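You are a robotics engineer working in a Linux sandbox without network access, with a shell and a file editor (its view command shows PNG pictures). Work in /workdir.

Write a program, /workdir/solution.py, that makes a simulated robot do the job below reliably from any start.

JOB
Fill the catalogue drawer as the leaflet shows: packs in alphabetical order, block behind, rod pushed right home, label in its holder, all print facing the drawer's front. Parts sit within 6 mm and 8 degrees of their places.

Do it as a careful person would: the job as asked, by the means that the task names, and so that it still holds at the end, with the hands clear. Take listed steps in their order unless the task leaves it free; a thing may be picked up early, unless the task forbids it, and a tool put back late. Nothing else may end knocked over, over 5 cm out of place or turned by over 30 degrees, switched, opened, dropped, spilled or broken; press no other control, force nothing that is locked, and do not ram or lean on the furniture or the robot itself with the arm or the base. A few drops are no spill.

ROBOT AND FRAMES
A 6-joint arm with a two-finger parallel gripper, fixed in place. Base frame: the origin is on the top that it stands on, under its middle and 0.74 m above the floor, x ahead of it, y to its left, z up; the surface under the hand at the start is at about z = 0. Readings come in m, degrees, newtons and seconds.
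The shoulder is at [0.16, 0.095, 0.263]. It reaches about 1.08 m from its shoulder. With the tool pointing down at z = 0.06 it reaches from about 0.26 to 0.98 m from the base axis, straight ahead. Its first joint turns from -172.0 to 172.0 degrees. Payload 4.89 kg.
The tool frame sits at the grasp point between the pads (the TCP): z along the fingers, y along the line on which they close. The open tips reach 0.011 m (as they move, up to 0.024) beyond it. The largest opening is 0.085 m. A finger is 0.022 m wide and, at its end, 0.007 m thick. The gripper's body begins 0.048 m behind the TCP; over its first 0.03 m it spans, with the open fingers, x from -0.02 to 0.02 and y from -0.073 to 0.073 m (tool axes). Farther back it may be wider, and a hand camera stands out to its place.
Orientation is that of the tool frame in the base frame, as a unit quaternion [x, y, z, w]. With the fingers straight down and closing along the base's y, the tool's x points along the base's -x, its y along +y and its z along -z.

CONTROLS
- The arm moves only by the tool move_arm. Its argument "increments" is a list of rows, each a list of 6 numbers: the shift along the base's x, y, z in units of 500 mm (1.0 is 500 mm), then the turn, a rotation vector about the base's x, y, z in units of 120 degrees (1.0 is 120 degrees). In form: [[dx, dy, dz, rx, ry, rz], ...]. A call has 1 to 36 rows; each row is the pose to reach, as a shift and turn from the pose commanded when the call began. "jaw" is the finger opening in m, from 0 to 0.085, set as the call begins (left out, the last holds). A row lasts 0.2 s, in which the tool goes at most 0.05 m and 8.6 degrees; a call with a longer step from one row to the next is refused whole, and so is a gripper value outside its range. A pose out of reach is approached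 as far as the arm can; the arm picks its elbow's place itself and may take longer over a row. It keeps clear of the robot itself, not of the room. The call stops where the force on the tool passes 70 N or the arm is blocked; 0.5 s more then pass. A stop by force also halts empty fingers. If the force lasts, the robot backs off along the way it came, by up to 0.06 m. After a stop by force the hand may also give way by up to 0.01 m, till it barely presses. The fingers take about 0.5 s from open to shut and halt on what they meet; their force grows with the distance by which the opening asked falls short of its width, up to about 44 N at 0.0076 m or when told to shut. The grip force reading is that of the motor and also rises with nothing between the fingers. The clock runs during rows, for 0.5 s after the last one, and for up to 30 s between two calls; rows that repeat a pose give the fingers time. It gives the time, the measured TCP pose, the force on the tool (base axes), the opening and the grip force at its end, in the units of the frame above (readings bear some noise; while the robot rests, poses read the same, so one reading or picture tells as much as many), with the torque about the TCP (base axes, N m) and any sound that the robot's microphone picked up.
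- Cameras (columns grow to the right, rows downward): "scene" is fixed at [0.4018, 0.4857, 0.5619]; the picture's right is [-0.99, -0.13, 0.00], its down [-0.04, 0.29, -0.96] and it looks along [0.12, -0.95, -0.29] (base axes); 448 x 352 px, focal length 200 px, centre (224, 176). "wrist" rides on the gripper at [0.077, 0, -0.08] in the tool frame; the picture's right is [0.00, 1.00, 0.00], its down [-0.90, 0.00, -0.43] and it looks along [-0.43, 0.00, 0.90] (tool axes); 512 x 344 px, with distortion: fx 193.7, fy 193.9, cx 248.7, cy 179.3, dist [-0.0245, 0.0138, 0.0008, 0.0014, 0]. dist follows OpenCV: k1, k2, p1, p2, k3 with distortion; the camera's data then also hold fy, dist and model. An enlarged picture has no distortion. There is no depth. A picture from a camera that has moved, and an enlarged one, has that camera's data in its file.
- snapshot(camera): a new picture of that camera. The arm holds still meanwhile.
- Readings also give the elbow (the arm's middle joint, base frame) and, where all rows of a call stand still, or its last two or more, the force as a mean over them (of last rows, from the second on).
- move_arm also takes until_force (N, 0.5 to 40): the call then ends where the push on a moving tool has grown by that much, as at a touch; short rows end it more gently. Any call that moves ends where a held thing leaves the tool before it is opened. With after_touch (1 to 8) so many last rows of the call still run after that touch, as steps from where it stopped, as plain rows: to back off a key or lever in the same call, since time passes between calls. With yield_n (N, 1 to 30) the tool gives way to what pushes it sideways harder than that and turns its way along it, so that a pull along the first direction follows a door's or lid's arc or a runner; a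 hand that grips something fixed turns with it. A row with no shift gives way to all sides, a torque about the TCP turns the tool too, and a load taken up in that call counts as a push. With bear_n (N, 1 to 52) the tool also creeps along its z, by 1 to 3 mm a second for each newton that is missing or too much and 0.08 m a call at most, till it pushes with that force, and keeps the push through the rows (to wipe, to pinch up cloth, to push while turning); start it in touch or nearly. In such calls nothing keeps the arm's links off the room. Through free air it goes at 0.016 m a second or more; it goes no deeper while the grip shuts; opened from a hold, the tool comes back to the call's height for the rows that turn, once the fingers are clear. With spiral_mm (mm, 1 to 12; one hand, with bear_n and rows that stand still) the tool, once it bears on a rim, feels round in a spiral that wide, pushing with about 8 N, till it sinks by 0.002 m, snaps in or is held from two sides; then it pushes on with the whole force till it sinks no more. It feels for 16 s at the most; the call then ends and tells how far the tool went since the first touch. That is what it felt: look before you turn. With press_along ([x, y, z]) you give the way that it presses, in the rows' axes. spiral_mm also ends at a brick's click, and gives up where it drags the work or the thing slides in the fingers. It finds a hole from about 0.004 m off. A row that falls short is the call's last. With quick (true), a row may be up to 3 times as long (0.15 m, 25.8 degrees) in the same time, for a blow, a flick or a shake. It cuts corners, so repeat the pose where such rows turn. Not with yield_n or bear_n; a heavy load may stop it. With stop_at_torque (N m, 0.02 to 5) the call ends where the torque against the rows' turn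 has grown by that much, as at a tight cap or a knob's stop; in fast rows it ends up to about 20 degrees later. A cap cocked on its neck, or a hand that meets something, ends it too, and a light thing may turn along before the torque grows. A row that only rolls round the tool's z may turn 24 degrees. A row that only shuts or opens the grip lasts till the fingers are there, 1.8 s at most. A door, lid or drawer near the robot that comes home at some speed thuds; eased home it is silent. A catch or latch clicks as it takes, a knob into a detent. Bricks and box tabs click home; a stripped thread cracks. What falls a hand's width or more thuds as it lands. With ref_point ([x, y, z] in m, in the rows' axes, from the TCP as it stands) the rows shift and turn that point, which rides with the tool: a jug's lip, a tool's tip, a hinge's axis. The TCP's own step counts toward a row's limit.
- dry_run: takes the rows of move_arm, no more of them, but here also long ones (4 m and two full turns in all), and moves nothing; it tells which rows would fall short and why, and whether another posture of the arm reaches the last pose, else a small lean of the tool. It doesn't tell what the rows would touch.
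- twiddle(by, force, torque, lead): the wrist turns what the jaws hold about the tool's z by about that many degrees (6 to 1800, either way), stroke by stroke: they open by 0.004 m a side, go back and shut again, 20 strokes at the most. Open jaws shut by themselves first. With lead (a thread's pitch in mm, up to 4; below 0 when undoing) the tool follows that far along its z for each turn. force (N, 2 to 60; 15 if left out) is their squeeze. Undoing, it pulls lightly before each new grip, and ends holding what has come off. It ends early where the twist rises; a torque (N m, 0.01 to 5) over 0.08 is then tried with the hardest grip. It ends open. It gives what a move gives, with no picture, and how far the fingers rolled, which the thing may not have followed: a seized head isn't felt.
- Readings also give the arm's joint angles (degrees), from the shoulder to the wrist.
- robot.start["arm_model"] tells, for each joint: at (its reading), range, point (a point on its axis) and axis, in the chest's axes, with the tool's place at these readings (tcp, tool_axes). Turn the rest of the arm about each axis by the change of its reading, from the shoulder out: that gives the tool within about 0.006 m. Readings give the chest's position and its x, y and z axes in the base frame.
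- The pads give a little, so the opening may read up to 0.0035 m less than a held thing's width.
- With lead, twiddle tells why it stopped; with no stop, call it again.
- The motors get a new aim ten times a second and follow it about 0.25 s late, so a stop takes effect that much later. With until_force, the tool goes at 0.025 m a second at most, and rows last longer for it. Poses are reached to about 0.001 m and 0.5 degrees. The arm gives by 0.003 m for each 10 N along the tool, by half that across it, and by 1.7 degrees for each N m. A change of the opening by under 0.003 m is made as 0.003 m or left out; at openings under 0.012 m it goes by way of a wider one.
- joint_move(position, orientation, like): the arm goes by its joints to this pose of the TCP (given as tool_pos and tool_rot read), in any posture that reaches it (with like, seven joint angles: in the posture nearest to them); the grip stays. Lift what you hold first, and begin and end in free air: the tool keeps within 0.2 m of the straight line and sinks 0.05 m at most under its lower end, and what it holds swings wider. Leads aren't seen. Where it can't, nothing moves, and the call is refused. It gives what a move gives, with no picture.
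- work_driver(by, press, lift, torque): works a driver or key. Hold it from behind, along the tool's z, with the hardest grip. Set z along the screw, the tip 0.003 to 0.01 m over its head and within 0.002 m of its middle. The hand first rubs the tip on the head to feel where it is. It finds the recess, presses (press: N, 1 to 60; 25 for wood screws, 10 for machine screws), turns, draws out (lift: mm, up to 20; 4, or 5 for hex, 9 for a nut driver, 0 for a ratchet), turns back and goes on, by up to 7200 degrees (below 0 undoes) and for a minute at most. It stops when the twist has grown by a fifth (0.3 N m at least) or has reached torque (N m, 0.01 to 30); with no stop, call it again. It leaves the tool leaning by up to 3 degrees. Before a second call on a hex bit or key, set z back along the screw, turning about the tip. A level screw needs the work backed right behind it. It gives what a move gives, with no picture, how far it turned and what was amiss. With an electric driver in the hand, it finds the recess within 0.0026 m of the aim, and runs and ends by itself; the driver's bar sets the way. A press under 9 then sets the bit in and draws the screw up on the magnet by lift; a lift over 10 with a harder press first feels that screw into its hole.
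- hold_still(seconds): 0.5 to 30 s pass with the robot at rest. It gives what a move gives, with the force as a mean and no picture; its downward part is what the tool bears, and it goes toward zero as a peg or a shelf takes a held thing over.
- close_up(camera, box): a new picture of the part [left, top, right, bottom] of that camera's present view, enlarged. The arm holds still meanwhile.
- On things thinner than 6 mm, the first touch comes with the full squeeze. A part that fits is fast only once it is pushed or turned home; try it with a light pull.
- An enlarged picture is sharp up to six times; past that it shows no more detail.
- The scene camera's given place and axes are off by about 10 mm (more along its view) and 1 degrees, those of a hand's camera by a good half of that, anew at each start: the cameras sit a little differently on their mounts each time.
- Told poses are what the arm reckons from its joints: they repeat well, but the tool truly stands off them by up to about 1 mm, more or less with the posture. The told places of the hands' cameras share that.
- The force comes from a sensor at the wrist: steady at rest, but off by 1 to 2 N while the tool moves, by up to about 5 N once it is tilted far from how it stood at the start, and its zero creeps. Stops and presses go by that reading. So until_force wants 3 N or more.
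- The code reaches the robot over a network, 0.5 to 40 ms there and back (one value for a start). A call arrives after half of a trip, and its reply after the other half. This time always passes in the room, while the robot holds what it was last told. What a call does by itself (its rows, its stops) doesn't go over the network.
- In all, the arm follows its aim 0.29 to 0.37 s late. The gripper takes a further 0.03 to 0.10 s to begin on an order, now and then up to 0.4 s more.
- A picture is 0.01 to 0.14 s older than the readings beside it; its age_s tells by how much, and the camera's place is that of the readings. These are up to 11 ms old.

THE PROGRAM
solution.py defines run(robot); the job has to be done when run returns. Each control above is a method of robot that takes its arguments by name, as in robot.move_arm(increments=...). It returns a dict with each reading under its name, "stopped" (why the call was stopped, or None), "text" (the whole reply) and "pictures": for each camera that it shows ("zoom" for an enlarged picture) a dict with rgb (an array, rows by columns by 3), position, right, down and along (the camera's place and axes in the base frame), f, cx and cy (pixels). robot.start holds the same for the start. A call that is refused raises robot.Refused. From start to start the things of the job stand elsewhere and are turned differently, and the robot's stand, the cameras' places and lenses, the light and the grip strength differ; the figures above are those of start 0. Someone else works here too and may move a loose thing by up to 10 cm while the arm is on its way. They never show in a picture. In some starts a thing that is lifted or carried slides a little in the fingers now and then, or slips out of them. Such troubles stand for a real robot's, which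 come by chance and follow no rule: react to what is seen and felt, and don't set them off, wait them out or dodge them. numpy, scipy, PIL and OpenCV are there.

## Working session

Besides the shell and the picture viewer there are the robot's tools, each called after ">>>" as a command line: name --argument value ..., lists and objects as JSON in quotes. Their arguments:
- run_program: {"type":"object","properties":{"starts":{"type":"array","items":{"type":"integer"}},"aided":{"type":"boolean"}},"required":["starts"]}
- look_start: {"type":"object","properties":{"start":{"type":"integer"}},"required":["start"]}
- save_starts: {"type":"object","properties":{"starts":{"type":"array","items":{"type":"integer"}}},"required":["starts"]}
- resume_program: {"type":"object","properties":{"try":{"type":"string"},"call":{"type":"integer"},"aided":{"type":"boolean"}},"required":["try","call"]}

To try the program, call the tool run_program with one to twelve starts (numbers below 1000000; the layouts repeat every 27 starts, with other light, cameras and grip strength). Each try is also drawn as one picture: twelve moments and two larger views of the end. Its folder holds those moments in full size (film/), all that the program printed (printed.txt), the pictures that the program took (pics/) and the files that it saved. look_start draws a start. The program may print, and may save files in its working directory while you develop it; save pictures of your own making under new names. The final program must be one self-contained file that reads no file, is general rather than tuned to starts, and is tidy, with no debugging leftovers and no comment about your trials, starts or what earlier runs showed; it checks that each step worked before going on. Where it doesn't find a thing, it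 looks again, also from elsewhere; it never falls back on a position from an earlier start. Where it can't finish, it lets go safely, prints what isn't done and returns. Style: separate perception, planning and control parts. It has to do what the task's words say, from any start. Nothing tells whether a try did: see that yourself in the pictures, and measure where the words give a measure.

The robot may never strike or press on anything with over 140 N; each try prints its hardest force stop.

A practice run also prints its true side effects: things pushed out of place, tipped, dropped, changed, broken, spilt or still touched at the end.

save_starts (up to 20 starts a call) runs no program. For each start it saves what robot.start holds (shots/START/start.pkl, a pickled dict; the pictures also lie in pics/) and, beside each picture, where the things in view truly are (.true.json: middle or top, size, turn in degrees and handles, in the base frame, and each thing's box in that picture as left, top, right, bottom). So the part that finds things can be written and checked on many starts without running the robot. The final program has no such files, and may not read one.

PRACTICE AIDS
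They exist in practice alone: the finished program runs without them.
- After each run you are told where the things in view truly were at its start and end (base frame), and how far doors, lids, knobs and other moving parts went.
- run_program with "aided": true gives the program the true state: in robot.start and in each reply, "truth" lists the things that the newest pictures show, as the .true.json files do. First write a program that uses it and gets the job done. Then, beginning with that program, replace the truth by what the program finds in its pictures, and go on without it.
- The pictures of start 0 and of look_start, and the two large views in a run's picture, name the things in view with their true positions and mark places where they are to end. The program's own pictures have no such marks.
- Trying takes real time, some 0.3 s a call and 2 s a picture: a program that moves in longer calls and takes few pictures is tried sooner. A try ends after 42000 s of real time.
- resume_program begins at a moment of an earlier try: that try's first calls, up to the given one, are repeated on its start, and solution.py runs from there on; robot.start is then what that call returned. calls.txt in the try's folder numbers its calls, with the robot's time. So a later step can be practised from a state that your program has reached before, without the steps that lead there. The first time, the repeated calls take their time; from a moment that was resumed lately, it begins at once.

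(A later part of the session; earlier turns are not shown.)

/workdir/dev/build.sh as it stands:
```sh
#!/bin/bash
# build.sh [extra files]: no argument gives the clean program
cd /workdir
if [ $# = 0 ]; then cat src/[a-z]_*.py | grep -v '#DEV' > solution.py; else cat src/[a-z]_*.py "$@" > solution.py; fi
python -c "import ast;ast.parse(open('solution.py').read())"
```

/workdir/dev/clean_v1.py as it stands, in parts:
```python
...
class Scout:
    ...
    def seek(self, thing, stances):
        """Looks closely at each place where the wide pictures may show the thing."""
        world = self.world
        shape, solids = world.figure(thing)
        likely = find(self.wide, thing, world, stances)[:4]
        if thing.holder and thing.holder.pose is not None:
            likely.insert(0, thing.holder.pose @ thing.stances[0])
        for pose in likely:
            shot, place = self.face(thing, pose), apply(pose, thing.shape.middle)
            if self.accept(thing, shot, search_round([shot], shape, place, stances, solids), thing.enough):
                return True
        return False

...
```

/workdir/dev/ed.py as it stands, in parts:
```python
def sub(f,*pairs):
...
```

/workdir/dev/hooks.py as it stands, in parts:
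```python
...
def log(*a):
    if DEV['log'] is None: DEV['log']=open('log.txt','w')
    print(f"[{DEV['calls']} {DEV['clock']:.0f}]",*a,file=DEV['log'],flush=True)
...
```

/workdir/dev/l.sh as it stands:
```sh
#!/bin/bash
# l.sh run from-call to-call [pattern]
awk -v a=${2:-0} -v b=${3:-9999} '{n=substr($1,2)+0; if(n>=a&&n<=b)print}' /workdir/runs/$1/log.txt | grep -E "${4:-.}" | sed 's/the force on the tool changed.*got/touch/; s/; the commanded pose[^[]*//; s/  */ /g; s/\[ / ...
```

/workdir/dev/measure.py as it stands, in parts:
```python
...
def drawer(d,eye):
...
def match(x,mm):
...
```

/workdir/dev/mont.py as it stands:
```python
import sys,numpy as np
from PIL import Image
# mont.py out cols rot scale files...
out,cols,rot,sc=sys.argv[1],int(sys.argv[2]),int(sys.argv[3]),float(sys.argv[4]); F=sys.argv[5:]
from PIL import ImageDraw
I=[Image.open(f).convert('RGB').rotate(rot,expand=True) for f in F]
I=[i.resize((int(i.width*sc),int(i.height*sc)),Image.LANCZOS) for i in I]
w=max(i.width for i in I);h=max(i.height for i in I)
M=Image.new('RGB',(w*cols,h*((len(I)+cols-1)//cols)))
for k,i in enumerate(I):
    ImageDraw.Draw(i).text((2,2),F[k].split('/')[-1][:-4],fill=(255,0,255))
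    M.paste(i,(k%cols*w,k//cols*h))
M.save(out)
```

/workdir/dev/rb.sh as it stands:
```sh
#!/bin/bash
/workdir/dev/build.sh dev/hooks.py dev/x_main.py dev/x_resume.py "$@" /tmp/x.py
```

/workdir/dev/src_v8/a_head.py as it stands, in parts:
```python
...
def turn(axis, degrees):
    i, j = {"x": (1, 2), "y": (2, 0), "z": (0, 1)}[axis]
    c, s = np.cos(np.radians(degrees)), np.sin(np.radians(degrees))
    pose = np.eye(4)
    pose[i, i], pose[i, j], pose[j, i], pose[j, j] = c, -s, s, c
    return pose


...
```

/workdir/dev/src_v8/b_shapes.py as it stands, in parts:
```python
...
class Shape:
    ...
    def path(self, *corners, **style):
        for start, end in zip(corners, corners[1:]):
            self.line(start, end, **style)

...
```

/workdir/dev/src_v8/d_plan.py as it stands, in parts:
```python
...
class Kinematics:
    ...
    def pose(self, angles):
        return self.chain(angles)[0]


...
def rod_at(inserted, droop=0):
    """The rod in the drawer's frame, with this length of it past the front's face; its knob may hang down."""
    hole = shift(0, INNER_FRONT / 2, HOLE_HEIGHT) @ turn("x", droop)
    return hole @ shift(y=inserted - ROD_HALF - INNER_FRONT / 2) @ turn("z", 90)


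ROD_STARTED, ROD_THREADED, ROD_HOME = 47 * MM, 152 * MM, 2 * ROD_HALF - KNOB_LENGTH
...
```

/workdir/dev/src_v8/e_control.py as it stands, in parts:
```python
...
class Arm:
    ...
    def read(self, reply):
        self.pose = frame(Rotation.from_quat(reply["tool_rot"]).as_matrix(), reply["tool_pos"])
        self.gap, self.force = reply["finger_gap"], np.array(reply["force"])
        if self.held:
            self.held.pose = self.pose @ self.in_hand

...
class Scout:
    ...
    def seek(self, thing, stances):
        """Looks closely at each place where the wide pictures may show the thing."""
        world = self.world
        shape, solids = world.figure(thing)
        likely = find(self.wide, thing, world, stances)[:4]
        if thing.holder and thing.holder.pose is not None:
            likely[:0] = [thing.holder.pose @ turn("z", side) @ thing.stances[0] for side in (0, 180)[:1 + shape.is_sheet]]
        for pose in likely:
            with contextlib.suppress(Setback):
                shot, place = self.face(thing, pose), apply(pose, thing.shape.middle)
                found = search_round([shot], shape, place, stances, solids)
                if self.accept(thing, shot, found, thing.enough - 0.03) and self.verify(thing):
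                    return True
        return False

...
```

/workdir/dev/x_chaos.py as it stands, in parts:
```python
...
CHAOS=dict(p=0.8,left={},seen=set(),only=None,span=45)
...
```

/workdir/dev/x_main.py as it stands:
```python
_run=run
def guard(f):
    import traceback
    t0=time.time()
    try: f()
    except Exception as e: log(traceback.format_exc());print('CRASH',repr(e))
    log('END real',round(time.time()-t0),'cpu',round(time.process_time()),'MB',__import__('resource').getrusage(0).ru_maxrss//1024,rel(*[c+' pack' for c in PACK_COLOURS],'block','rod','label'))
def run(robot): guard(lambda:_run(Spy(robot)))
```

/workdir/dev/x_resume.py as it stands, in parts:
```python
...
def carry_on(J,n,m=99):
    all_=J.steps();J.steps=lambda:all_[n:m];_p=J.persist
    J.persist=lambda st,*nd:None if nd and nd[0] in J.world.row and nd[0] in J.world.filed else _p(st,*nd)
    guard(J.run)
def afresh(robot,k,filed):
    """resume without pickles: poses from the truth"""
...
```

>>> resume_program --try "098_start416" --call 379 --aided true

```text
start 416: the program ran to its end; ended at 882 s after 156 calls; force stops 0; side effects: none; picture: runs/100_start416/film.png
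truly, at the start (base frame, m): oak catalogue drawer middle [0.25, 0.454, 0.048], turned -15.0 degrees; red card pack middle [0.323, 0.242, 0.046], turned 81.0 degrees; yellow card pack middle [0.107, 0.777, 0.046], turned -86.0 degrees; green card pack middle [0.451, 0.697, 0.046], turned -98.0 degrees; blue card pack middle [0.188, 0.721, 0.046], turned -71.0 degrees; purple card pack middle [0.353, 0.869, 0.046], turned 93.0 degrees; follower block middle [0.352, 0.719, 0.048], turned -85.0 degrees; brass card rod middle [0.247, 0.148, 0.02], turned 2.0 degrees; drawer label middle [0.341, 0.056, 0.022], turned -119.0 degrees
truly, at the end (base frame, m): oak catalogue drawer middle [0.248, 0.453, 0.048], turned -14.0 degrees; red card pack middle [0.236, 0.41, 0.052], turned -14.0 degrees; yellow card pack middle [0.243, 0.433, 0.052], turned -14.0 degrees; green card pack middle [0.249, 0.456, 0.052], turned -14.0 degrees; blue card pack middle [0.255, 0.48, 0.052], turned -14.0 degrees; purple card pack middle [0.261, 0.504, 0.052], turned -14.0 degrees; follower block middle [0.267, 0.527, 0.054], turned 166.0 degrees; brass card rod middle [0.249, 0.454, 0.017], turned -15.0 degrees; drawer label middle [0.229, 0.376, 0.081], turned -14.0 degrees; rod rest middle [0.246, 0.147, 0.012], turned -87.0 degrees; slotted label stand middle [0.341, 0.056, 0.007], turned -119.0 degrees; catalogue leaflet middle [0.611, 0.544, 0.133], turned -94.0 degrees
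The drawer is filled.
```

```bash
cd /workdir && cat dev/x_chaos.py; dev/l.sh 100_start416 0 9999 'SETBACK|gripped|stood|side|inserted|label' | cut -c1-170 | head -30; for r in 096_start403 096_start405 097_start408 098_start418 099_start424 098_start419; do echo $r $(grep -n close_up runs/$r/calls.txt | tail -16 | cut -d' ' -f1 | cut -d: -f2 | tr '\n' ' '); done
```

```text
# practice only: lets go of carried things on purpose
import random
CHAOS=dict(p=0.8,left={},seen=set(),only=None,span=45)
_send=Arm.send
def _csend(s,rows,**k):
    t=s.held
    if t and 'until_force' not in k and 'jaw' not in k and (not CHAOS['only'] or t.name in CHAOS['only']):
        if t.name not in CHAOS['seen']:
            CHAOS['seen'].add(t.name)
            if random.random()<CHAOS['p']: CHAOS['left'][t.name]=random.randint(7,CHAOS['span'])
        n=CHAOS['left'].get(t.name)
        if n is not None:
            if n<=len(rows):
                del CHAOS['left'][t.name];_send(s,rows[:max(n,1)]);log('CHAOS',t.name,t.middle*1000)
                _send(s,[s.aim]*3,jaw=min(s.gap+.012,.085));_send(s,[s.aim]*3,jaw=0);return 'chaos'
            CHAOS['left'][t.name]=n-len(rows)
    return _send(s,rows,**k)
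Arm.send=_csend
[40 660] STEP fit_label cpu 5
[50 680] REJECT label [0.12 0.1 0.08] [342.78 61.17 16. ] 60.3 T[355. 224. 16.] y-53.0 t0
[53 683] REJECT label [0.11 0.11 0.1 ] [343.73 59.65 1. ] -120.5 [0. 1. -0.] T[355. 224. 16.] y-53.0 t0
[56 689] REJECT label [0.33 0.26 0.23] [354.58 223.85 16.01] -53.2 T[355. 224. 16.] y-53.0 t0
[59 692] REJECT label [0.32 0.2 0.19] [176.35 -76.45 16. ] 89.7 T[355. 224. 16.] y-53.0 t0
[62 695] REJECT label [0.21 0.2 0.17] [191.59 -141.3 1. ] 90.2 [0. 1. 0.] T[355. 224. 16.] y-53.0 t0
[65 698] accept label [0.43 0.38 0.23] [159.54 -130.75 1. ] 89.9 [-0. 1. 0.] T[355. 224. 16.] y-53.0 t0
[74 705] REJECT3 label [0.4] [159.57 -131.09 -0.25] 89.8 [0.01 1. -0.05] T[355. 224. 16.] y-53.0 t0
[74 705] REJECT3 label [] [173.55 -123.57 -12.05] 88.0 [0.18 0.17 0.97] T[355. 224. 16.] y-53.0 t0
[84 749] accept3 label [0.6 0.6 0.6] [355.16 223.2 16.01] -53.1 T[355. 224. 16.] y-53.0 t0
[87 782] accept label [0.83] [354.56 223.45 16.02] -53.1 T[355. 224. 16.] y-53.0 t0
[90 786] accept label [0.71] [355.04 223.56 16.02] -53.0 T[355. 224. 16.] y-53.0 t0
[94 796] gripped label 0.002 [0.1 -0.5 0.6] [0.28 0.14 -0.09 -0.01 -0.15 0.27]
[102 810] stood -0.0833846010008521
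[118 830] side [-1.06 0. 0. ] [-2.64 -1.92 1.1 ]
[120 838] inserted [-1.18 0.64 -0.09 0.21 0.17 -0.08] [0.1 -0.44 0.4 ]
[132 852] measure label 0.7 [-0.04 -0.05 -11.78 -0. -0.23 0. ] R[-0.4 -2.6 81. ] y0.0 t0
[138 863] gripped drawer 0.018 [-0.3 -1.1 1.5] [0.02 -0.13 0.38 -0.19 -0.03 -0.02]
[156 881] measure label 0.59 [1.11 -0.02 -11.84 -0. -0.23 -0. ] R[0.2 -1.6 81. ] y0.0 t0
096_start403 316 319 320 321 324 327 337 369 370 373 374 375 378 379 382 383
096_start405 323 326 327 328 331 334 344 378 379 382 383 384 387 388 391 392
097_start408 338 339 342 345 355 385 386 390 397 401 402 403 406 407 410 411
098_start418 346 349 350 351 354 357 367 399 400 403 404 405 408 409 412 413
099_start424 335 338 339 340 343 346 356 391 392 395 396 397 400 401 404 405
098_start419 392 398 401 404 415 448 449 452 459 463 464 465 468 469 472 473
```

```bash
cd /workdir && ls runs/100_start416/pics/*.png | sort -V | sed 's/.*\///;s/.png//' | tr '\n' ' '; python dev/mont.py /tmp/m.png 5 0 0.58 $(ls runs/100_start416/pics/*_zoom.png | sort -V | sed -n 6,20p); sed -n '/^class Aspect/,/^def is_mistaken/p' src/c_vision.py
```

```text
423_zoom 424_wrist 429_wrist 432_wrist 435_wrist 438_wrist 441_wrist 444_wrist 447_wrist 453_zoom 457_zoom 460_zoom 463_zoom 464_zoom 468_zoom 471_wrist 475_zoom 478_zoom 481_zoom 484_zoom 487_zoom 490_zoom 494_zoom 497_zoom 500_zoom 505_zoom 508_zoom 511_zoom 515_zoom 518_zoom 528_zoom 560_zoom 561_zoom 564_zoom 572_zoom 576_zoom 577_zoom 578_zoom 581_zoom 582_zoom 585_zoom 586_zoom class Aspect:
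    """What one shot can show of a shape near a given pose."""

    def __init__(self, shot, shape, pose, solids, most=None):
        self.shot = shot
        eye = apply(inverse(pose), shot.eye[:3, 3])
        outward = unit(np.cross(shape.tangents, shape.points - eye))
        points = shape.points + outward * shape.radii[:, None]
        solids = [*solids, (pose, shape.solids)]
        chosen = np.arange(len(points))[::1 + len(points) // (3 * most) if most else 1]
        self.least = 0.12 * len(chosen)  # a shape that is all but hidden must not score on a few points
        chosen = chosen[shot.shows(apply(pose, points[chosen]), solids)]
        self.points, self.tangents, self.glossy = points[chosen], shape.tangents[chosen], shape.glossy[chosen]
        self.weights = np.linalg.norm(np.cross(self.tangents, unit(self.points - eye)), axis=1)
        seen = shot.shows(apply(pose, shape.spots), solids)
        if shape.is_sheet and abs(unit(eye - shape.middle)[1]) < 0.15:
            seen &= shape.spots[:, 1] == 0
        self.spots = shape.spots[seen]
        self.materials = np.array([MATERIAL_INDEX[name] for name in shape.materials], int)[seen]
        self.scale = shot.f / np.linalg.norm(eye - shape.middle)

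    def _pixels(self, views, points):
        local = views[:, :3, :3] @ points.T + views[:, :3, 3:]
        return local[:, :2] / np.maximum(local[:, 2:], 1e-3) * self.shot.f + self.shot.centre[:, None]

    def _cells(self, pixels):
        cells = np.clip(pixels + 0.5, 0, self.shot.size[:, None] - 1).astype(int)
        return cells[:, 1], cells[:, 0]

    def tally(self, poses, tolerance):
        """For each pose: the sums of agreement with the picture's edges and with its colours."""
        views = inverse(self.shot.eye) @ poses
        pixels = self._pixels(views, self.points)
        run = self._pixels(views, self.points + MM * self.tangents) - pixels
        direction = np.rint(np.arctan2(run[:, 0], -run[:, 1]) / np.pi * DIRECTIONS).astype(int) % DIRECTIONS
        distance = self.shot.distances[(direction, *self._cells(pixels))].astype(float)
        edges = np.maximum(0, 1 - distance / (2 + tolerance * self.scale)) @ self.weights
        colours = self.shot.beliefs[(self.materials, *self._cells(self._pixels(views, self.spots)))].sum(1, float)
        return np.array([edges, colours])

    def measure(self, pose, reach):
        """For each outline point: the way in pixels to the nearest edge, its weight, its rate per twist."""
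        view = inverse(self.shot.eye) @ pose
        local = apply(view, self.points)
        pixels = self._pixels(view[None], self.points)[0].T
        along = unit(self._pixels(view[None], self.points + 0.1 * MM * self.tangents)[0].T - pixels)
        normal = along[:, ::-1] * (1, -1)
        steps = np.arange(-np.ceil(reach) - 1.5, np.ceil(reach) + 1.6, 0.5)
        grid = (pixels[:, None, None] + normal[:, None, None] * steps[:, None, None]
                + along[:, None, None] * np.linspace(-2.4, 2.4, 5)[:, None]).reshape(len(pixels), -1, 2)
        strip = cv2.remap(self.shot.rgb, grid.astype(np.float32), None, cv2.INTER_CUBIC, borderMode=cv2.BORDER_REPLICATE)
        strip = strip.reshape(len(pixels), len(steps), -1, 3).mean(2).clip(0)
        plain = np.linalg.norm(strip[:, 2:] - strip[:, :-2], axis=2) / (strip.mean((1, 2))[:, None] + 40)
        tone = Shot.tone_of(strip)
        tinted = np.linalg.norm((tone[:, 2:] - tone[:, :-2])[..., 1:], axis=2)
        slope = np.where(self.glossy[:, None], tinted, plain)
        before, here, after = slope[:, :-2], slope[:, 1:-1], slope[:, 2:]
        offsets = steps[2:-2] + np.clip(0.25 * (after - before) / (2 * here - before - after + 1e-9), -0.25, 0.25)
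        firmness = here ** 2 / (here ** 2 + 0.04 ** 2 + (0.25 * slope.max(1, keepdims=True)) ** 2)
        merit = ((here >= before) & (here > after)) * firmness * np.exp(-1.5 * (offsets / reach) ** 2)
        rows, best = np.arange(len(pixels)), merit.argmax(1)
        pull = np.c_[normal, -(normal * local[:, :2]).sum(1) / local[:, 2]] * (self.shot.f / local[:, 2:])
        pull = pull @ view[:3, :3]
        return offsets[rows, best], merit[rows, best] * self.weights, np.c_[pull, np.cross(self.points, pull)]


def agreement(aspects, poses, tolerance):
    """From 0 to 1, how well the shape at each pose explains the shots."""
    edges, colours = sum(aspect.tally(poses, tolerance) for aspect in aspects)
    edges = edges / (np.sum([(aspect.weights.sum(), aspect.least) for aspect in aspects], axis=0).max() + 4)
    spots = sum(len(aspect.spots) for aspect in aspects)
    return edges * (0.25 + 0.75 * (colours + 0.5) / (spots + 1))


def likeness(shots, shape, pose, solids=(), tolerance=0):
    return agreement([Aspect(shot, shape, pose, solids) for shot in shots], pose[None], tolerance)[0]


def is_mistaken(shots, thing, pose, solids):
```

View /tmp/m.png

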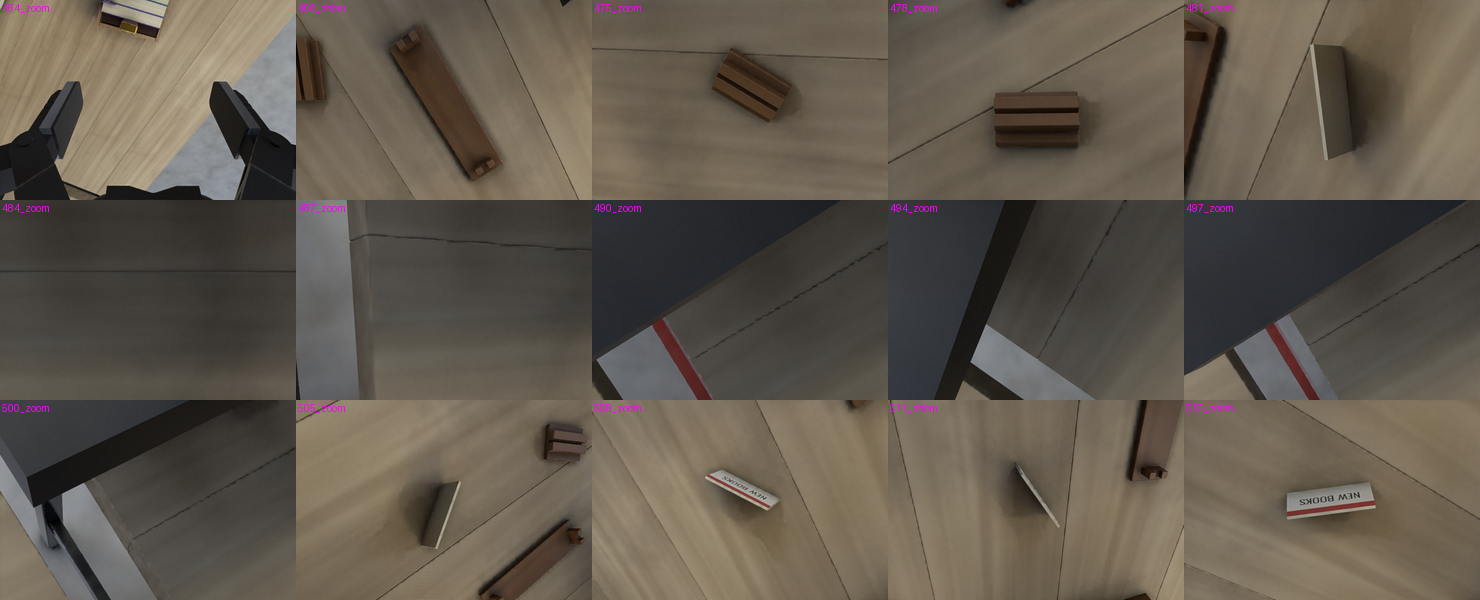

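```bash
cd /workdir && python - <<'E'
exec(open('/workdir/dev/ed.py').read())
sub('src/e_control.py',
('''        """Looks closely at each place where the wide pictures may show the thing."""
''','''        """Looks closely at each place where the wide pictures may show the thing.

        A standing sheet is looked at from both sides, as one may be in deep shade.
        """
'''),
('''            likely[:0] = [thing.holder.pose @ turn("z", side) @ thing.stances[0] for side in (0, 180)[:1 + shape.is_sheet]]
''','''            likely.insert(0, thing.holder.pose @ thing.stances[0])
        if shape.is_sheet:
            likely = [pose @ turn("z", side) for pose in likely for side in (0, 180) if not side or abs(pose[2, 1]) < 0.5]
'''))
E
cat > /tmp/x.py <<'E'
def run(robot):
    k=int(__import__('os').getcwd().split('start')[-1].split('/')[0]) if 'start' in __import__('os').getcwd() else int(open('/tmp/k').read())
    J=afresh(robot,k,7);W=J.world
    W.rod.pose=W.drawer.pose@rod_at(ROD_HOME)
    CHAOS.update(p=1,only=['label'],span=26)
    carry_on(J,13,14)
E
sed -i 's/    k=int.*/    k=403/' /tmp/x.py; dev/rb.sh dev/x_chaos.py
```

```text
(no output)
```

>>> resume_program --try "096_start403" --call 321 --aided true

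```text
start 403: the program ran to its end; ended at 940 s after 204 calls; force stops 0; side effects: none; picture: runs/101_start403/film.png
truly, at the start (base frame, m): oak catalogue drawer middle [0.319, 0.449, 0.048], turned -123.0 degrees; red card pack middle [0.289, 0.169, 0.046], turned -115.0 degrees; yellow card pack middle [0.099, 0.885, 0.046], turned -106.0 degrees; green card pack middle [0.43, 0.741, 0.046], turned -108.0 degrees; blue card pack middle [0.147, 0.712, 0.046], turned -57.0 degrees; purple card pack middle [0.244, 0.867, 0.046], turned 106.0 degrees; follower block middle [0.328, 0.636, 0.048], turned -175.0 degrees; brass card rod middle [0.106, 0.282, 0.02], turned -23.0 degrees; drawer label middle [0.453, 0.141, 0.022], turned -110.0 degrees; catalogue leaflet middle [0.58, 0.407, 0.133], turned -93.0 degrees; slotted label stand middle [0.453, 0.141, 0.007], turned -110.0 degrees; rod rest middle [0.106, 0.281, 0.012], turned -113.0 degrees
truly, at the end (base frame, m): oak catalogue drawer middle [0.32, 0.448, 0.048], turned -123.0 degrees; red card pack middle [0.282, 0.473, 0.052], turned -123.0 degrees; yellow card pack middle [0.302, 0.459, 0.052], turned -123.0 degrees; green card pack middle [0.323, 0.446, 0.052], turned -123.0 degrees; blue card pack middle [0.344, 0.432, 0.052], turned -123.0 degrees; purple card pack middle [0.365, 0.421, 0.052], turned -123.0 degrees; follower block middle [0.385, 0.407, 0.054], turned -123.0 degrees; brass card rod middle [0.321, 0.447, 0.017], turned -123.0 degrees; drawer label middle [0.253, 0.49, 0.081], turned -123.0 degrees; rod rest middle [0.106, 0.281, 0.012], turned -113.0 degrees; catalogue leaflet middle [0.58, 0.407, 0.133], turned -93.0 degrees
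The drawer is filled.
```

```bash
cd /workdir && dev/l.sh 101_start403 0 9999 'SETBACK|CHAOS|gripped|label' | cut -c1-150 | head -30; sed -i 's/    k=.*/    k=405/' /tmp/x.py; dev/rb.sh dev/x_chaos.py
```

```text
[41 625] STEP fit_label cpu 6
[44 630] accept label [0.61] [451.86 140.31 22.01] -109.4 T[453. 141. 22.] y-110.0 t0
[47 632] accept label [0.75] [451.98 140.58 22.01] -109.4 T[453. 141. 22.] y-110.0 t0
[51 642] gripped label 0.0019 [-0.6 -0.5 -0.5] [-0.19 0.03 -0.4 -0.02 -0.16 -0.01]
[56 649] CHAOS label [324.02 431.35 141.01]
[58 652] SETBACK the label slipped out of the fingers
[65 661] REJECT label [0.11 0.09 0.09] [448.19 141.35 22. ] 70.5 T[325. 432. 98.] y-120.0 t0
[68 666] REJECT label [0.12 0.12 0.08] [449.01 137.16 1. ] 70.8 [0. 1. 0.] T[325. 432. 98.] y-120.0 t0
[71 669] REJECT label [] [513.37 200.51 16. ] 177.0 [-0. 0. -1.] T[325. 432. 98.] y-120.0 t0
[74 674] REJECT label [0.25 0.17 0.16] [176.98 537.14 16. ] 90.2 [-0. 0. -1.] T[325. 432. 98.] y-120.0 t0
[78 683] REJECT label [0.12 0.07 0.07] [303.48 549.44 16. ] 161.3 [-0. 0. -1.] T[325. 432. 98.] y-120.0 t0
[81 688] REJECT label [0.22 0.22 0.15] [284.77 541.66 16. ] 3.1 [0. -0. -1.] T[325. 432. 98.] y-120.0 t0
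[84 691] REJECT label [0.08 0.07] [399.3 355.69 16. ] -122.4 T[325. 432. 98.] y-120.0 t0
[87 694] REJECT label [0.32] [392.36 394.06 16. ] 60.4 [-0. -0. -1.] T[325. 432. 98.] y-120.0 t0
[96 704] REJECT3 label [] [394.03 482.37 -7.99] 145.9 [0.1 0.28 0.96] T[325. 432. 98.] y-120.0 t0
[105 729] REJECT3 label [] [265.87 443.26 61.13] 143.9 [0.88 0.47 -0.04] T[325. 432. 98.] y-120.0 t0
[114 770] accept3 label [0.7 0.7] [324.42 431.4 98.13] -120.0 T[325. 432. 98.] y-120.0 t0
[117 804] accept label [0.61] [323.73 431.49 98.13] -120.0 T[325. 432. 98.] y-120.0 t0
[120 808] accept label [0.65] [321.51 426.51 98.13] -120.1 T[325. 432. 98.] y-120.0 t0
[124 815] gripped label 0.0019 [0.9 -0.1 -0.3] [-0.19 -0.06 0.13 0.09 0.18 0.03]
[204 939] measure label 0.55 [-0.67 -0.02 -11.98 -0. 0.19 -0. ] R[1.3 -1.4 81. ] y0.0 t0
```

>>> resume_program --try "096_start405" --call 328 --aided true

```text
start 405: the program ran to its end; ended at 727 s after 111 calls; force stops 0; side effects: none; picture: runs/102_start405/film.png
truly, at the start (base frame, m): oak catalogue drawer middle [0.544, -0.336, 0.048], turned -92.0 degrees; red card pack middle [0.288, -0.414, 0.046], turned -53.0 degrees; yellow card pack middle [0.765, -0.104, 0.046], turned 139.0 degrees; green card pack middle [0.744, -0.415, 0.046], turned -21.0 degrees; blue card pack middle [0.766, -0.223, 0.046], turned 147.0 degrees; purple card pack middle [0.955, -0.332, 0.046], turned -156.0 degrees; follower block middle [0.779, -0.309, 0.048], turned 177.0 degrees; brass card rod middle [0.254, -0.103, 0.02], turned -85.0 degrees; drawer label middle [0.151, -0.313, 0.022], turned -149.0 degrees; slotted label stand middle [0.151, -0.313, 0.007], turned -149.0 degrees; catalogue leaflet middle [0.567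, -0.581, 0.133], turned 176.0 degrees
truly, at the end (base frame, m): oak catalogue drawer middle [0.548, -0.337, 0.048], turned -91.0 degrees; red card pack middle [0.501, -0.336, 0.052], turned -91.0 degrees; yellow card pack middle [0.525, -0.337, 0.052], turned -91.0 degrees; green card pack middle [0.551, -0.336, 0.052], turned -91.0 degrees; blue card pack middle [0.577, -0.338, 0.052], turned -91.0 degrees; purple card pack middle [0.601, -0.337, 0.052], turned -91.0 degrees; follower block middle [0.625, -0.34, 0.054], turned -91.0 degrees; brass card rod middle [0.549, -0.337, 0.017], turned -91.0 degrees; drawer label middle [0.469, -0.334, 0.081], turned -92.0 degrees; catalogue leaflet middle [0.567, -0.581, 0.133], turned 176.0 degrees; rod rest middle [0.254, -0.102, 0.012], turned -175.0 degrees; slotted label stand middle [0.151, -0.313, 0.007], turned -149.0 degrees
The drawer is filled.
```

```bash
cd /workdir && dev/l.sh 102_start405 0 9999 'SETBACK|CHAOS|gripped|label' | cut -c1-150 | head -30; sed -i 's/    k=.*/    k=424/;s/span=26/span=15/' /tmp/x.py; dev/rb.sh dev/x_chaos.py
```

```text
[38 609] STEP fit_label cpu 5
[41 617] accept label [0.8] [151.27 -313.04 22. ] -149.0 T[151. -313. 22.] y-149.0 t0
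[44 623] accept label [0.73] [151.43 -313.39 22. ] -148.9 T[151. -313. 22.] y-149.0 t0
[48 632] gripped label 0.0021 [-1.3 -0.1 0.6] [-0.22 -0.08 0.2 0.06 0.25 0.27]
[51 636] CHAOS label [151.42 -313.14 107.9 ]
[53 639] SETBACK the label slipped out of the fingers
[57 643] accept label stand [0.81] [151.76 -313.25 6.35] -149.3 T[151. -313. 7.] y-149.0 t0
[63 652] accept label [0.77 0.68 0.53] [151.33 -313.21 22. ] -149.4 T[151. -313. 22.] y-149.0 t0
[66 654] accept label [0.83] [151.54 -313.12 22.01] -149.3 T[151. -313. 22.] y-149.0 t0
[69 660] accept label [0.74] [151.41 -313.74 22.01] -149.3 T[151. -313. 22.] y-149.0 t0
[73 670] gripped label 0.0021 [-0.8 0.3 -0.3] [-0.26 0.33 0.21 0.01 -0. -0.16]
[111 726] measure label 0.79 [-2.94 -0. -10.73 0. 0.64 -0. ] R[-1.6 -1.3 81. ] y-1.0 t0
```

>>> resume_program --try "099_start424" --call 340 --aided true

```text
start 424: the program ran to its end; ended at 811 s after 123 calls; force stops 0; side effects: none; picture: runs/103_start424/film.png
truly, at the start (base frame, m): oak catalogue drawer middle [0.553, -0.212, 0.048], turned -25.0 degrees; red card pack middle [0.304, -0.304, 0.046], turned 177.0 degrees; yellow card pack middle [0.913, -0.105, 0.046], turned 163.0 degrees; green card pack middle [0.758, -0.42, 0.046], turned -48.0 degrees; blue card pack middle [0.816, -0.228, 0.046], turned 169.0 degrees; purple card pack middle [0.906, -0.444, 0.046], turned 12.0 degrees; follower block middle [0.786, -0.307, 0.048], turned -180.0 degrees; brass card rod middle [0.275, -0.077, 0.02], turned -53.0 degrees; drawer label middle [0.188, -0.38, 0.022], turned -165.0 degrees; rod rest middle [0.274, -0.078, 0.012], turned -143.0 degrees; slotted label stand middle [0.188, -0.38, 0.007], turned -165.0 degrees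; catalogue leaflet middle [0.458, -0.575, 0.133], turned -174.0 degrees
truly, at the end (base frame, m): oak catalogue drawer middle [0.554, -0.208, 0.048], turned -38.0 degrees; red card pack middle [0.526, -0.244, 0.052], turned -38.0 degrees; yellow card pack middle [0.54, -0.225, 0.052], turned -38.0 degrees; green card pack middle [0.555, -0.205, 0.052], turned -38.0 degrees; blue card pack middle [0.57, -0.187, 0.052], turned -38.0 degrees; purple card pack middle [0.585, -0.168, 0.052], turned -38.0 degrees; follower block middle [0.599, -0.149, 0.054], turned 142.0 degrees; brass card rod middle [0.555, -0.208, 0.017], turned -38.0 degrees; drawer label middle [0.504, -0.271, 0.081], turned -38.0 degrees; catalogue leaflet middle [0.458, -0.575, 0.133], turned -174.0 degrees; slotted label stand middle [0.187, -0.379, 0.007], turned -165.0 degrees
The drawer is filled.
```

```bash
cd /workdir && dev/l.sh 103_start424 0 9999 'SETBACK|CHAOS|gripped|label' | cut -c1-150 | head -30; sed -i 's/    k=.*/    k=418/' /tmp/x.py; sed -i "s/span=15)/span=15,seen={'label'},left={'label':19})/" /tmp/x.py; dev/rb.sh dev/x_chaos.py
```

```text
[38 646] STEP fit_label cpu 5
[41 650] accept label [0.75] [187.27 -379.83 22.01] -165.1 T[188. -380. 22.] y-165.0 t0
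[44 655] accept label [0.72] [187.29 -379.88 22.01] -165.0 T[188. -380. 22.] y-165.0 t0
[48 664] gripped label 0.0019 [-0.8 -0.8 0.3] [-0.17 0.34 -0.2 0.13 -0.21 -0.17]
[51 669] CHAOS label [187.34 -379.48 137.61]
[53 672] SETBACK the label slipped out of the fingers
[57 675] accept label stand [0.53] [187.7 -379.46 6.35] -163.5 T[187. -380. 7.] y-165.0 t0
[63 684] accept label [0.54 0.51 0.46] [171.63 -387.82 22. ] 14.9 T[171. -386. 22.] y-165.0 t8
[72 697] REJECT3 label [0.48] [171.02 -385.4 22.72] 14.9 [0. 0.15 0.99] T[171. -386. 22.] y-165.0 t8
[72 697] accept3 label [0.65 0.65 0.65] [171.01 -385.39 22.63] -165.0 [-0. -0.15 0.99] T[171. -386. 22.] y-165.0 t8
[76 734] accept label [0.83] [170.84 -385.8 22.63] -165.1 [-0. -0.15 0.99] T[171. -386. 22.] y-165.0 t8
[79 738] accept label [0.71] [170.95 -385.86 22.63] -165.1 [-0. -0.15 0.99] T[171. -386. 22.] y-165.0 t8
[83 749] gripped label 0.0019 [-0.5 -0.1 0.2] [0.53 -0.31 -0.16 0.13 0.16 0.07]
[123 811] measure label 0.54 [-1.11 -0.03 -12.08 -0. 0.17 0. ] R[-0.6 -2.7 81. ] y0.0 t0
```

>>> resume_program --try "098_start418" --call 351 --aided true

```text
start 418: the program ran to its end; ended at 10655 s after 3218 calls; force stops 0; side effects: none; picture: runs/104_start418/film.png
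truly, at the start (base frame, m): oak catalogue drawer middle [0.344, 0.498, 0.048], turned -155.0 degrees; red card pack middle [0.489, 0.27, 0.046], turned -37.0 degrees; yellow card pack middle [0.178, 0.862, 0.046], turned -69.0 degrees; green card pack middle [0.417, 0.755, 0.046], turned -149.0 degrees; blue card pack middle [0.107, 0.681, 0.046], turned -72.0 degrees; purple card pack middle [0.451, 0.884, 0.046], turned -14.0 degrees; follower block middle [0.304, 0.707, 0.048], turned -77.0 degrees; brass card rod middle [0.262, 0.192, 0.02], turned -27.0 degrees; drawer label middle [0.444, 0.098, 0.022], turned -99.0 degrees; slotted label stand middle [0.444, 0.098, 0.007], turned -99.0 degrees; catalogue leaflet middle [0.616, 0.566, 0.133], turned -87.0 degrees; rod rest middle [0.261, 0.192, 0.012], turned -117.0 degrees
truly, at the end (base frame, m): oak catalogue drawer middle [0.345, 0.495, 0.048], turned -154.0 degrees; red card pack middle [0.327, 0.537, 0.052], turned -154.0 degrees; yellow card pack middle [0.336, 0.515, 0.052], turned -154.0 degrees; green card pack middle [0.346, 0.493, 0.052], turned -154.0 degrees; blue card pack middle [0.358, 0.47, 0.052], turned -154.0 degrees; purple card pack middle [0.368, 0.446, 0.052], turned -154.0 degrees; follower block middle [0.379, 0.425, 0.054], turned 26.0 degrees; brass card rod middle [0.346, 0.495, 0.017], turned -154.0 degrees; drawer label middle [0.448, 0.273, 0.001], turned -121.0 degrees; rod rest middle [0.261, 0.192, 0.012], turned -117.0 degrees; catalogue leaflet middle [0.616, 0.566, 0.133], turned -87.0 degrees; slotted label stand middle [0.444, 0.098, 0.007], turned -99.0 degrees
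Gave up because the label is not to be found. Not done: fitting the label.
```

```bash
cd /workdir; dev/l.sh 104_start418 0 9999 'SETBACK|CHAOS|gripped|label' | cut -c1-150 | head -42; dev/l.sh 104_start418 0 9999 'label.* \[4[45][0-9][. ][0-9 ]* 2[67][0-9]' | cut -c1-130 | sed -n 8,24p; python dev/mont.py /tmp/m.png 6 0 0.48 $(ls runs/104_start418/pics/*.png | sort -V | sed -n 16,39p)
```

```text
[40 652] STEP fit_label cpu 5
[43 656] accept label [0.54] [443.89 97.68 22.01] -99.0 T[444. 98. 22.] y-99.0 t0
[46 659] accept label [0.67] [444.34 97.56 22.01] -98.9 T[444. 98. 22.] y-99.0 t0
[50 668] gripped label 0.002 [-0.3 0.4 0.5] [0.04 -0.22 0. 0.17 -0.01 0.03]
[55 674] CHAOS label [463.56 263.34 147.41]
[57 677] SETBACK the label slipped out of the fingers
[64 686] REJECT label [0.35 0.34 0.25] [448.32 273.09 1.01] -120.6 [-0. 1. 0.] T[448. 273. 1.] y-121.0 t90
[67 691] REJECT label [0.3 0.29 0.22] [447.5 272.96 1.01] -120.9 [0. 1. -0.] T[448. 273. 1.] y-121.0 t90
[70 694] REJECT label [0.27 0.22 0.13] [176.76 435.38 16. ] 89.7 [0. 0. -1.] T[448. 273. 1.] y-121.0 t90
[79 706] REJECT3 label [] [526.18 440.82 19.87] -87.3 [0.01 -0.07 -1. ] T[448. 273. 1.] y-121.0 t90
[88 743] accept3 label [0.67 0.43 0.24] [452.47 597.01 154.85] 81.3 [-0.41 -0.41 0.82] T[448. 273. 1.] y-121.0 t90
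[91 776] REJECT label [0.02] [465.31 586.03 154.85] 77.9 [-0.41 -0.41 0.82] T[448. 273. 1.] y-121.0 t90
[94 781] accept label [0.48] [448.28 607.79 154.85] 80.1 [-0.41 -0.41 0.82] T[448. 273. 1.] y-121.0 t90
[97 785] accept label [0.31] [465.8 620.83 154.85] 81.0 [-0.41 0.41 -0.82] T[448. 273. 1.] y-121.0 t90
[101 793] gripped label 0.0 [1. 0. 0.3] [-0.26 -0.03 0.35 -0.09 -0.2 0.16]
[102 794] SETBACK the fingers missed the label
[106 798] accept label [0.43] [450.65 622.89 154.85] 81.3 [-0.41 0.41 -0.82] T[448. 273. 1.] y-121.0 t90
[116 814] REJECT3 label [0.1] [442.46 620.04 153.84] 85.2 [-0.25 0.45 -0.86] T[448. 273. 1.] y-121.0 t90
[116 814] REJECT3 label [] [529.08 627.73 -2.76] 92.2 [-0.03 0.5 -0.87] T[448. 273. 1.] y-121.0 t90
[128 860] REJECT3 label [] [526.71 547.85 37.01] -70.0 [0.81 0.21 -0.54] T[448. 273. 1.] y-121.0 t90
[137 902] REJECT3 label [] [519.16 633.55 21.38] 92.3 [-0.03 0.09 1. ] T[448. 273. 1.] y-121.0 t90
[147 946] REJECT3 label [] [525.26 541.78 20.36] 92.6 [-0.01 0.2 0.98] T[448. 273. 1.] y-121.0 t90
[156 989] REJECT3 label [] [515.8 691.76 23.85] -87.3 [-0. 0.15 -0.99] T[448. 273. 1.] y-121.0 t90
[177 1045] accept label [0.45 0.44 0.32] [448.11 273.45 1.01] 59.4 [0. 1. -0.] T[448. 273. 1.] y-121.0 t90
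[187 1058] REJECT3 label [0.41] [447.95 273.19 1.33] 59.3 [0. 1. -0.01] T[448. 273. 1.] y-121.0 t90
[187 1058] REJECT3 label [0.42 0.41 0.41] [447.95 273.19 1.33] -120.7 [-0. 1. 0.01] T[448. 273. 1.] y-121.0 t90
[190 1092] accept label [0.43 0.42 0.37] [170.69 -156.49 22. ] -0.1 T[448. 273. 1.] y-121.0 t90
[199 1099] REJECT3 label [0.22] [161.29 -165.65 10.84] -0.8 [-0.03 0.22 0.98] T[448. 273. 1.] y-121.0 t90
[199 1099] REJECT3 label [0.41 0.4 0.38] [182.38 -176.48 17.57] 179.9 [-0. 0.34 -0.94] T[448. 273. 1.] y-121.0 t90
[202 1131] REJECT label [0.31 0.3 0.28] [148.31 -159.45 1. ] 1.5 [0. 1. -0.] T[448. 273. 1.] y-121.0 t90
[205 1135] REJECT label [0.34 0.28 0.25] [176.95 -137.44 16. ] -89.7 T[448. 273. 1.] y-121.0 t90
[208 1139] REJECT label [0.29 0.26 0.22] [181.06 -148.41 22. ] 90.0 T[448. 273. 1.] y-121.0 t90
[211 1144] REJECT label [0.24 0.23 0.17] [-103.78 178.51 16. ] -90.2 T[448. 273. 1.] y-121.0 t90
[214 1149] REJECT label [] [-139.07 155.37 1. ] -90.1 [-0. 1. 0.] T[448. 273. 1.] y-121.0 t90
[223 1163] REJECT3 label [0.32 0.31 0.22] [398.87 446.27 100.2 ] 30.8 [-0.13 -0.05 -0.99] T[448. 273. 1.] y-121.0 t90
[232 1204] REJECT3 label [] [393.88 505.67 76.24] 115.4 [0.06 0.87 0.49] T[448. 273. 1.] y-121.0 t90
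[241 1245] REJECT3 label [0.4 0.37 0.27] [453.13 487.45 120.18] -170.3 [1. -0.09 -0.01] T[448. 273. 1.] y-121.0 t90
[250 1287] REJECT3 label [0.56 0.56 0.52] [426.18 505.51 129.25] -56.9 [0.61 0.17 -0.78] T[448. 273. 1.] y-121.0 t90
[259 1329] REJECT3 label [] [328.14 441.4 65.9 ] -53.2 [-0.48 0.84 -0.26] T[448. 273. 1.] y-121.0 t90
[283 1386] accept label [0.45 0.44 0.31] [447.85 273.33 1.01] 59.4 [0. 1. -0.] T[448. 273. 1.] y-121.0 t90
[293 1400] REJECT3 label [0.43] [447.91 273.08 1.02] 59.4 [0. 1. 0.] T[448. 273. 1.] y-121.0 t90
[293 1400] REJECT3 label [0.43 0.43 0.43] [447.92 273.08 1.01] 59.4 [0. 1. 0.] T[448. 273. 1.] y-121.0 t90
[293 1400] REJECT3 label [0.43 0.43 0.43] [447.92 273.08 1.01] 59.4 [0. 1. 0.] T[448. 273. 1.] y-121.0 t90
[362 1615] accept label [0.42 0.41 0.3 ] [447.73 272.76 1.01] 59.3 [0. 1. -0.] T[448. 273. 1.] y-121.0 t90
[371 1626] REJECT3 label [0.41] [448.14 272.9 1.58] 59.3 [0.01 1. -0.01] T[448. 273. 1.] y-121.0 t90
[371 1626] REJECT3 label [0.41 0.41 0.41] [448.14 272.9 1.58] -120.7 [-0. 1. 0.01] T[448. 273. 1.] y-121.0 t90
[434 1858] accept label [0.48 0.47 0.35] [447.86 273.28 1.01] 59.4 [0. 1. -0.] T[448. 273. 1.] y-121.0 t90
[444 1871] REJECT3 label [0.43] [447.99 273.14 0.71] 59.3 [-0.01 1. -0.01] T[448. 273. 1.] y-121.0 t90
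[444 1871] REJECT3 label [0.43 0.43 0.43] [447.99 273.14 0.71] 59.3 [-0.01 1. -0.01] T[448. 273. 1.] y-121.0 t90
[542 2209] accept label [0.45 0.45 0.32] [448.01 273.41 1.01] 59.4 [0. 1. 0.] T[448. 273. 1.] y-121.0 t90
[552 2222] REJECT3 label [0.42] [448.35 273.25 1.6 ] 59.4 [-0. 1. 0.01] T[448. 273. 1.] y-121.0 t90
[552 2222] REJECT3 label [0.42 0.42 0.42] [448.35 273.25 1.6 ] 59.4 [-0. 1. 0.01] T[448. 273. 1.] y-121.0 t90
[606 2392] REJECT label [0.27 0.27 0.2 ] [448.25 273.22 1.01] -120.7 [-0. 1. -0.] T[448. 273. 1.] y-121.0 t90
[609 2396] REJECT label [0.35 0.31 0.26] [448.03 272.65 1.01] 59.4 [0. 1. -0.] T[448. 273. 1.] y-121.0 t90
[684 2620] accept label [0.47 0.45 0.32] [448.07 273.59 1.01] 59.4 [0. 1. -0.] T[448. 273. 1.] y-121.0 t90
[693 2630] REJECT3 label [0.43] [448.01 273.06 1.07] 59.4 [0. 1. 0.01] T[448. 273. 1.] y-121.0 t90
[693 2630] REJECT3 label [0.43 0.43 0.43] [448.02 273.06 1.07] 59.4 [0. 1. 0.01] T[448. 273. 1.] y-121.0 t90
[775 2915] accept label [0.46 0.45 0.33] [447.62 273.52 1.01] 59.4 [0. 1. 0.] T[448. 273. 1.] y-121.0 t90
[785 2929] REJECT3 label [0.41] [448.04 272.93 1.11] 59.4 [0. 1. -0.01] T[448. 273. 1.] y-121.0 t90
```

View /tmp/m.png

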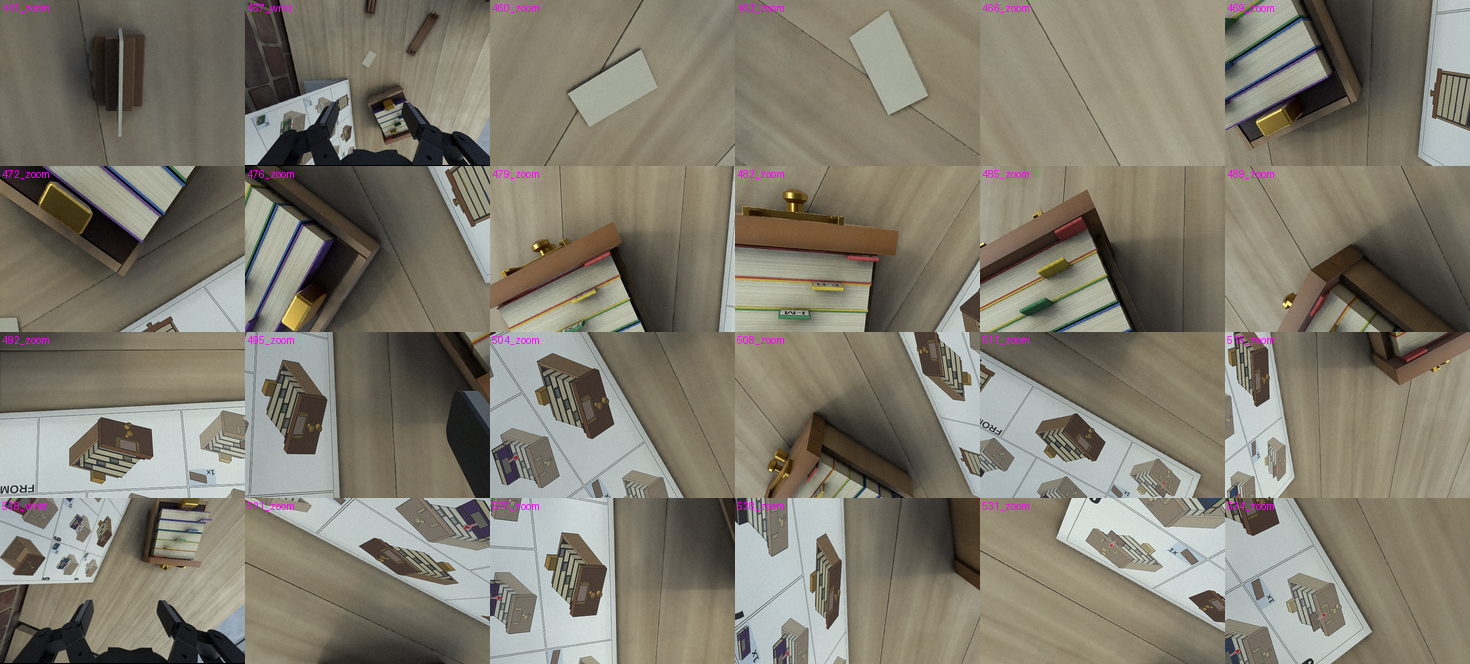

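```bash
cd /workdir && sed -n 1,200p dev/hooks.py | grep -n -A14 "def _shoot\|def shoot\|pickle.dump" | head -50; cat > dev/t_paper.py <<'E'
exec(open('/workdir/dev/lib.py').read())
import sys
from multiprocessing import Pool
def lines(run):
    out=[]
    for l in open(run+'/log.txt'):
        m=re.match(r'\[(\d+) \d+\] (accept|REJECT) label \[([^\]]*)\] \[([^\]]*)\].*T\[([^\]]*)\] y(\S+) t(\d+)',l)
        if m and m[3].strip():
            p,t=np.array(m[4].split(),float),np.array(m[5].split(),float)
            if np.linalg.norm(p-t)<3: out.append((int(m[1]),m[2],float(m[3].split()[0]),t,int(m[7])))
    return out
for f in sorted(glob.glob('/workdir/runs/*/log.txt')):
    run=os.path.dirname(f);L=[x for x in lines(run) if x[3][2]<19 or x[3][2]>25]
    if L: print(os.path.basename(run),len(glob.glob(run+'/s*.pkl')),[(x[0],x[2],int(x[3][2])) for x in L[:6]])
E
python dev/t_paper.py | cut -c1-200 | tail -40
```

```text
43:    pickle.dump(dict(pic=p,tool=r.tool,gap=s.arm.gap,offset=s.lens.offset,tone=s.lens.table_tone,poses={t.name:t.pose for t in s.world.things},in_hand=s.arm.in_hand,held=s.arm.held and s.arm.held.name,truth=DEV['reply'].get('truth')),open(f"s{DEV['calls']:03d}.pkl",'wb'))
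44-wrap_(Scout,'shoot',_shot)
45-def rel(*names):
46-    T=DEV['truth'];d=T.get(NAMES['drawer'])
47-    if not d: return ''
48-    D=shift(*d['centre'][:2])@turn('z',d['yaw'])@shift(y=-.0777)
49-    return ' '.join(f"R{np.round(apply(inverse(D),T[NAMES[n]]['centre'])*1000,1)} y{wrap(T[NAMES[n]]['yaw']-d['yaw'])} t{T[NAMES[n]]['tilt']}" for n in names if NAMES[n] in T)
50-def _acc(s,r,b,thing,shots,poses,*a):
51-    P=thing.pose if r else poses[0];sh,so=s.world.figure(thing)
52-    log(('accept' if r else 'REJECT')+'3'*(len(shots)>1),thing.name,np.sort([f[0] for f in DEV['fits']])[::-1][:3],apply(P,thing.shape.middle)*1000,round(bearing(P[:3,0]),1),*([P[2,:3]] if P[2,2]<.999 else []),tr(thing.name))
53-    for i,shot in enumerate(shots): draw(shot,[(sh,P)],thing.name+('' if r else '_no')+(str(i) if len(shots)>1 else ''),so)
54-wrap_(Scout,'adopt',_acc)
55-def _hand(s,r,b,*a):
56-    sc,shots,H=DEV['hand'];th=s.arm.held
57-    log('hand',th.name,round(sc,2),tw(s.arm.grip.hold@H),'gap',s.arm.gap,apply(s.arm.pose@H,th.shape.middle)*1000,'nom',apply(s.arm.pose@inverse(s.arm.grip.hold),th.shape.middle)*1000,tr(th.name));[draw(x,[(th.shape,s.arm.pose@H)],'hand'+'2'*i) for i,x in enumerate(shots)]
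029_start9 1 [(2, 0.36, 1)]
030_start9 1 [(2, 0.36, 1)]
031_start9 1 [(2, 0.36, 1)]
032_start9 1 [(2, 0.36, 1)]
033_start9 3 [(2, 0.36, 1)]
034_start9 3 [(2, 0.36, 1), (20, 0.42, 1)]
035_start9 17 [(6, 0.69, 1), (14, 0.63, 1), (16, 0.57, 1), (27, 0.65, 1), (35, 0.68, 1), (37, 0.62, 1)]
037_start6 36 [(12, 0.72, 97), (21, 0.62, 97), (29, 0.62, 97), (31, 0.4, 97), (57, 0.54, 98), (59, 0.46, 98)]
039_start14 84 [(25, 0.8, 97), (27, 0.32, 97), (44, 0.69, 1), (52, 0.65, 1), (54, 0.66, 1), (66, 0.63, 1)]
041_start14 14 [(2, 0.65, 1), (4, 0.61, 1)]
049_start123 8 [(10, 0.43, 101), (13, 0.71, 101)]
053_start123 72 [(32, 0.65, 1), (44, 0.72, 1), (47, 0.68, 1), (59, 0.63, 1), (71, 0.64, 1), (74, 0.63, 1)]
058_start156 12 [(13, 0.65, 16), (26, 0.52, 16), (29, 0.59, 16)]
061_start123 68 [(10, 0.7, 1), (22, 0.69, 1), (25, 0.66, 1), (39, 0.65, 1), (51, 0.72, 1), (54, 0.6, 1)]
062_start123 10 [(4, 0.71, 1), (24, 0.65, 1), (41, 0.69, 1), (61, 0.66, 1), (81, 0.66, 1), (101, 0.7, 1)]
066_start186 121 [(458, 0.66, 16), (471, 0.75, 16), (474, 0.76, 16)]
076_start210 105 [(374, 0.67, 16), (386, 0.68, 16), (389, 0.77, 16)]
088_start318 130 [(376, 0.62, 1), (388, 0.68, 1), (391, 0.68, 1), (465, 0.64, 97), (468, 0.75, 97), (512, 0.64, 97)]
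100_start416 40 [(56, 0.33, 16), (87, 0.83, 16), (90, 0.71, 16)]
101_start403 38 [(117, 0.61, 98)]
104_start418 1051 [(64, 0.35, 1), (67, 0.3, 1), (177, 0.45, 1), (283, 0.45, 1), (362, 0.42, 1), (434, 0.48, 1)]
```

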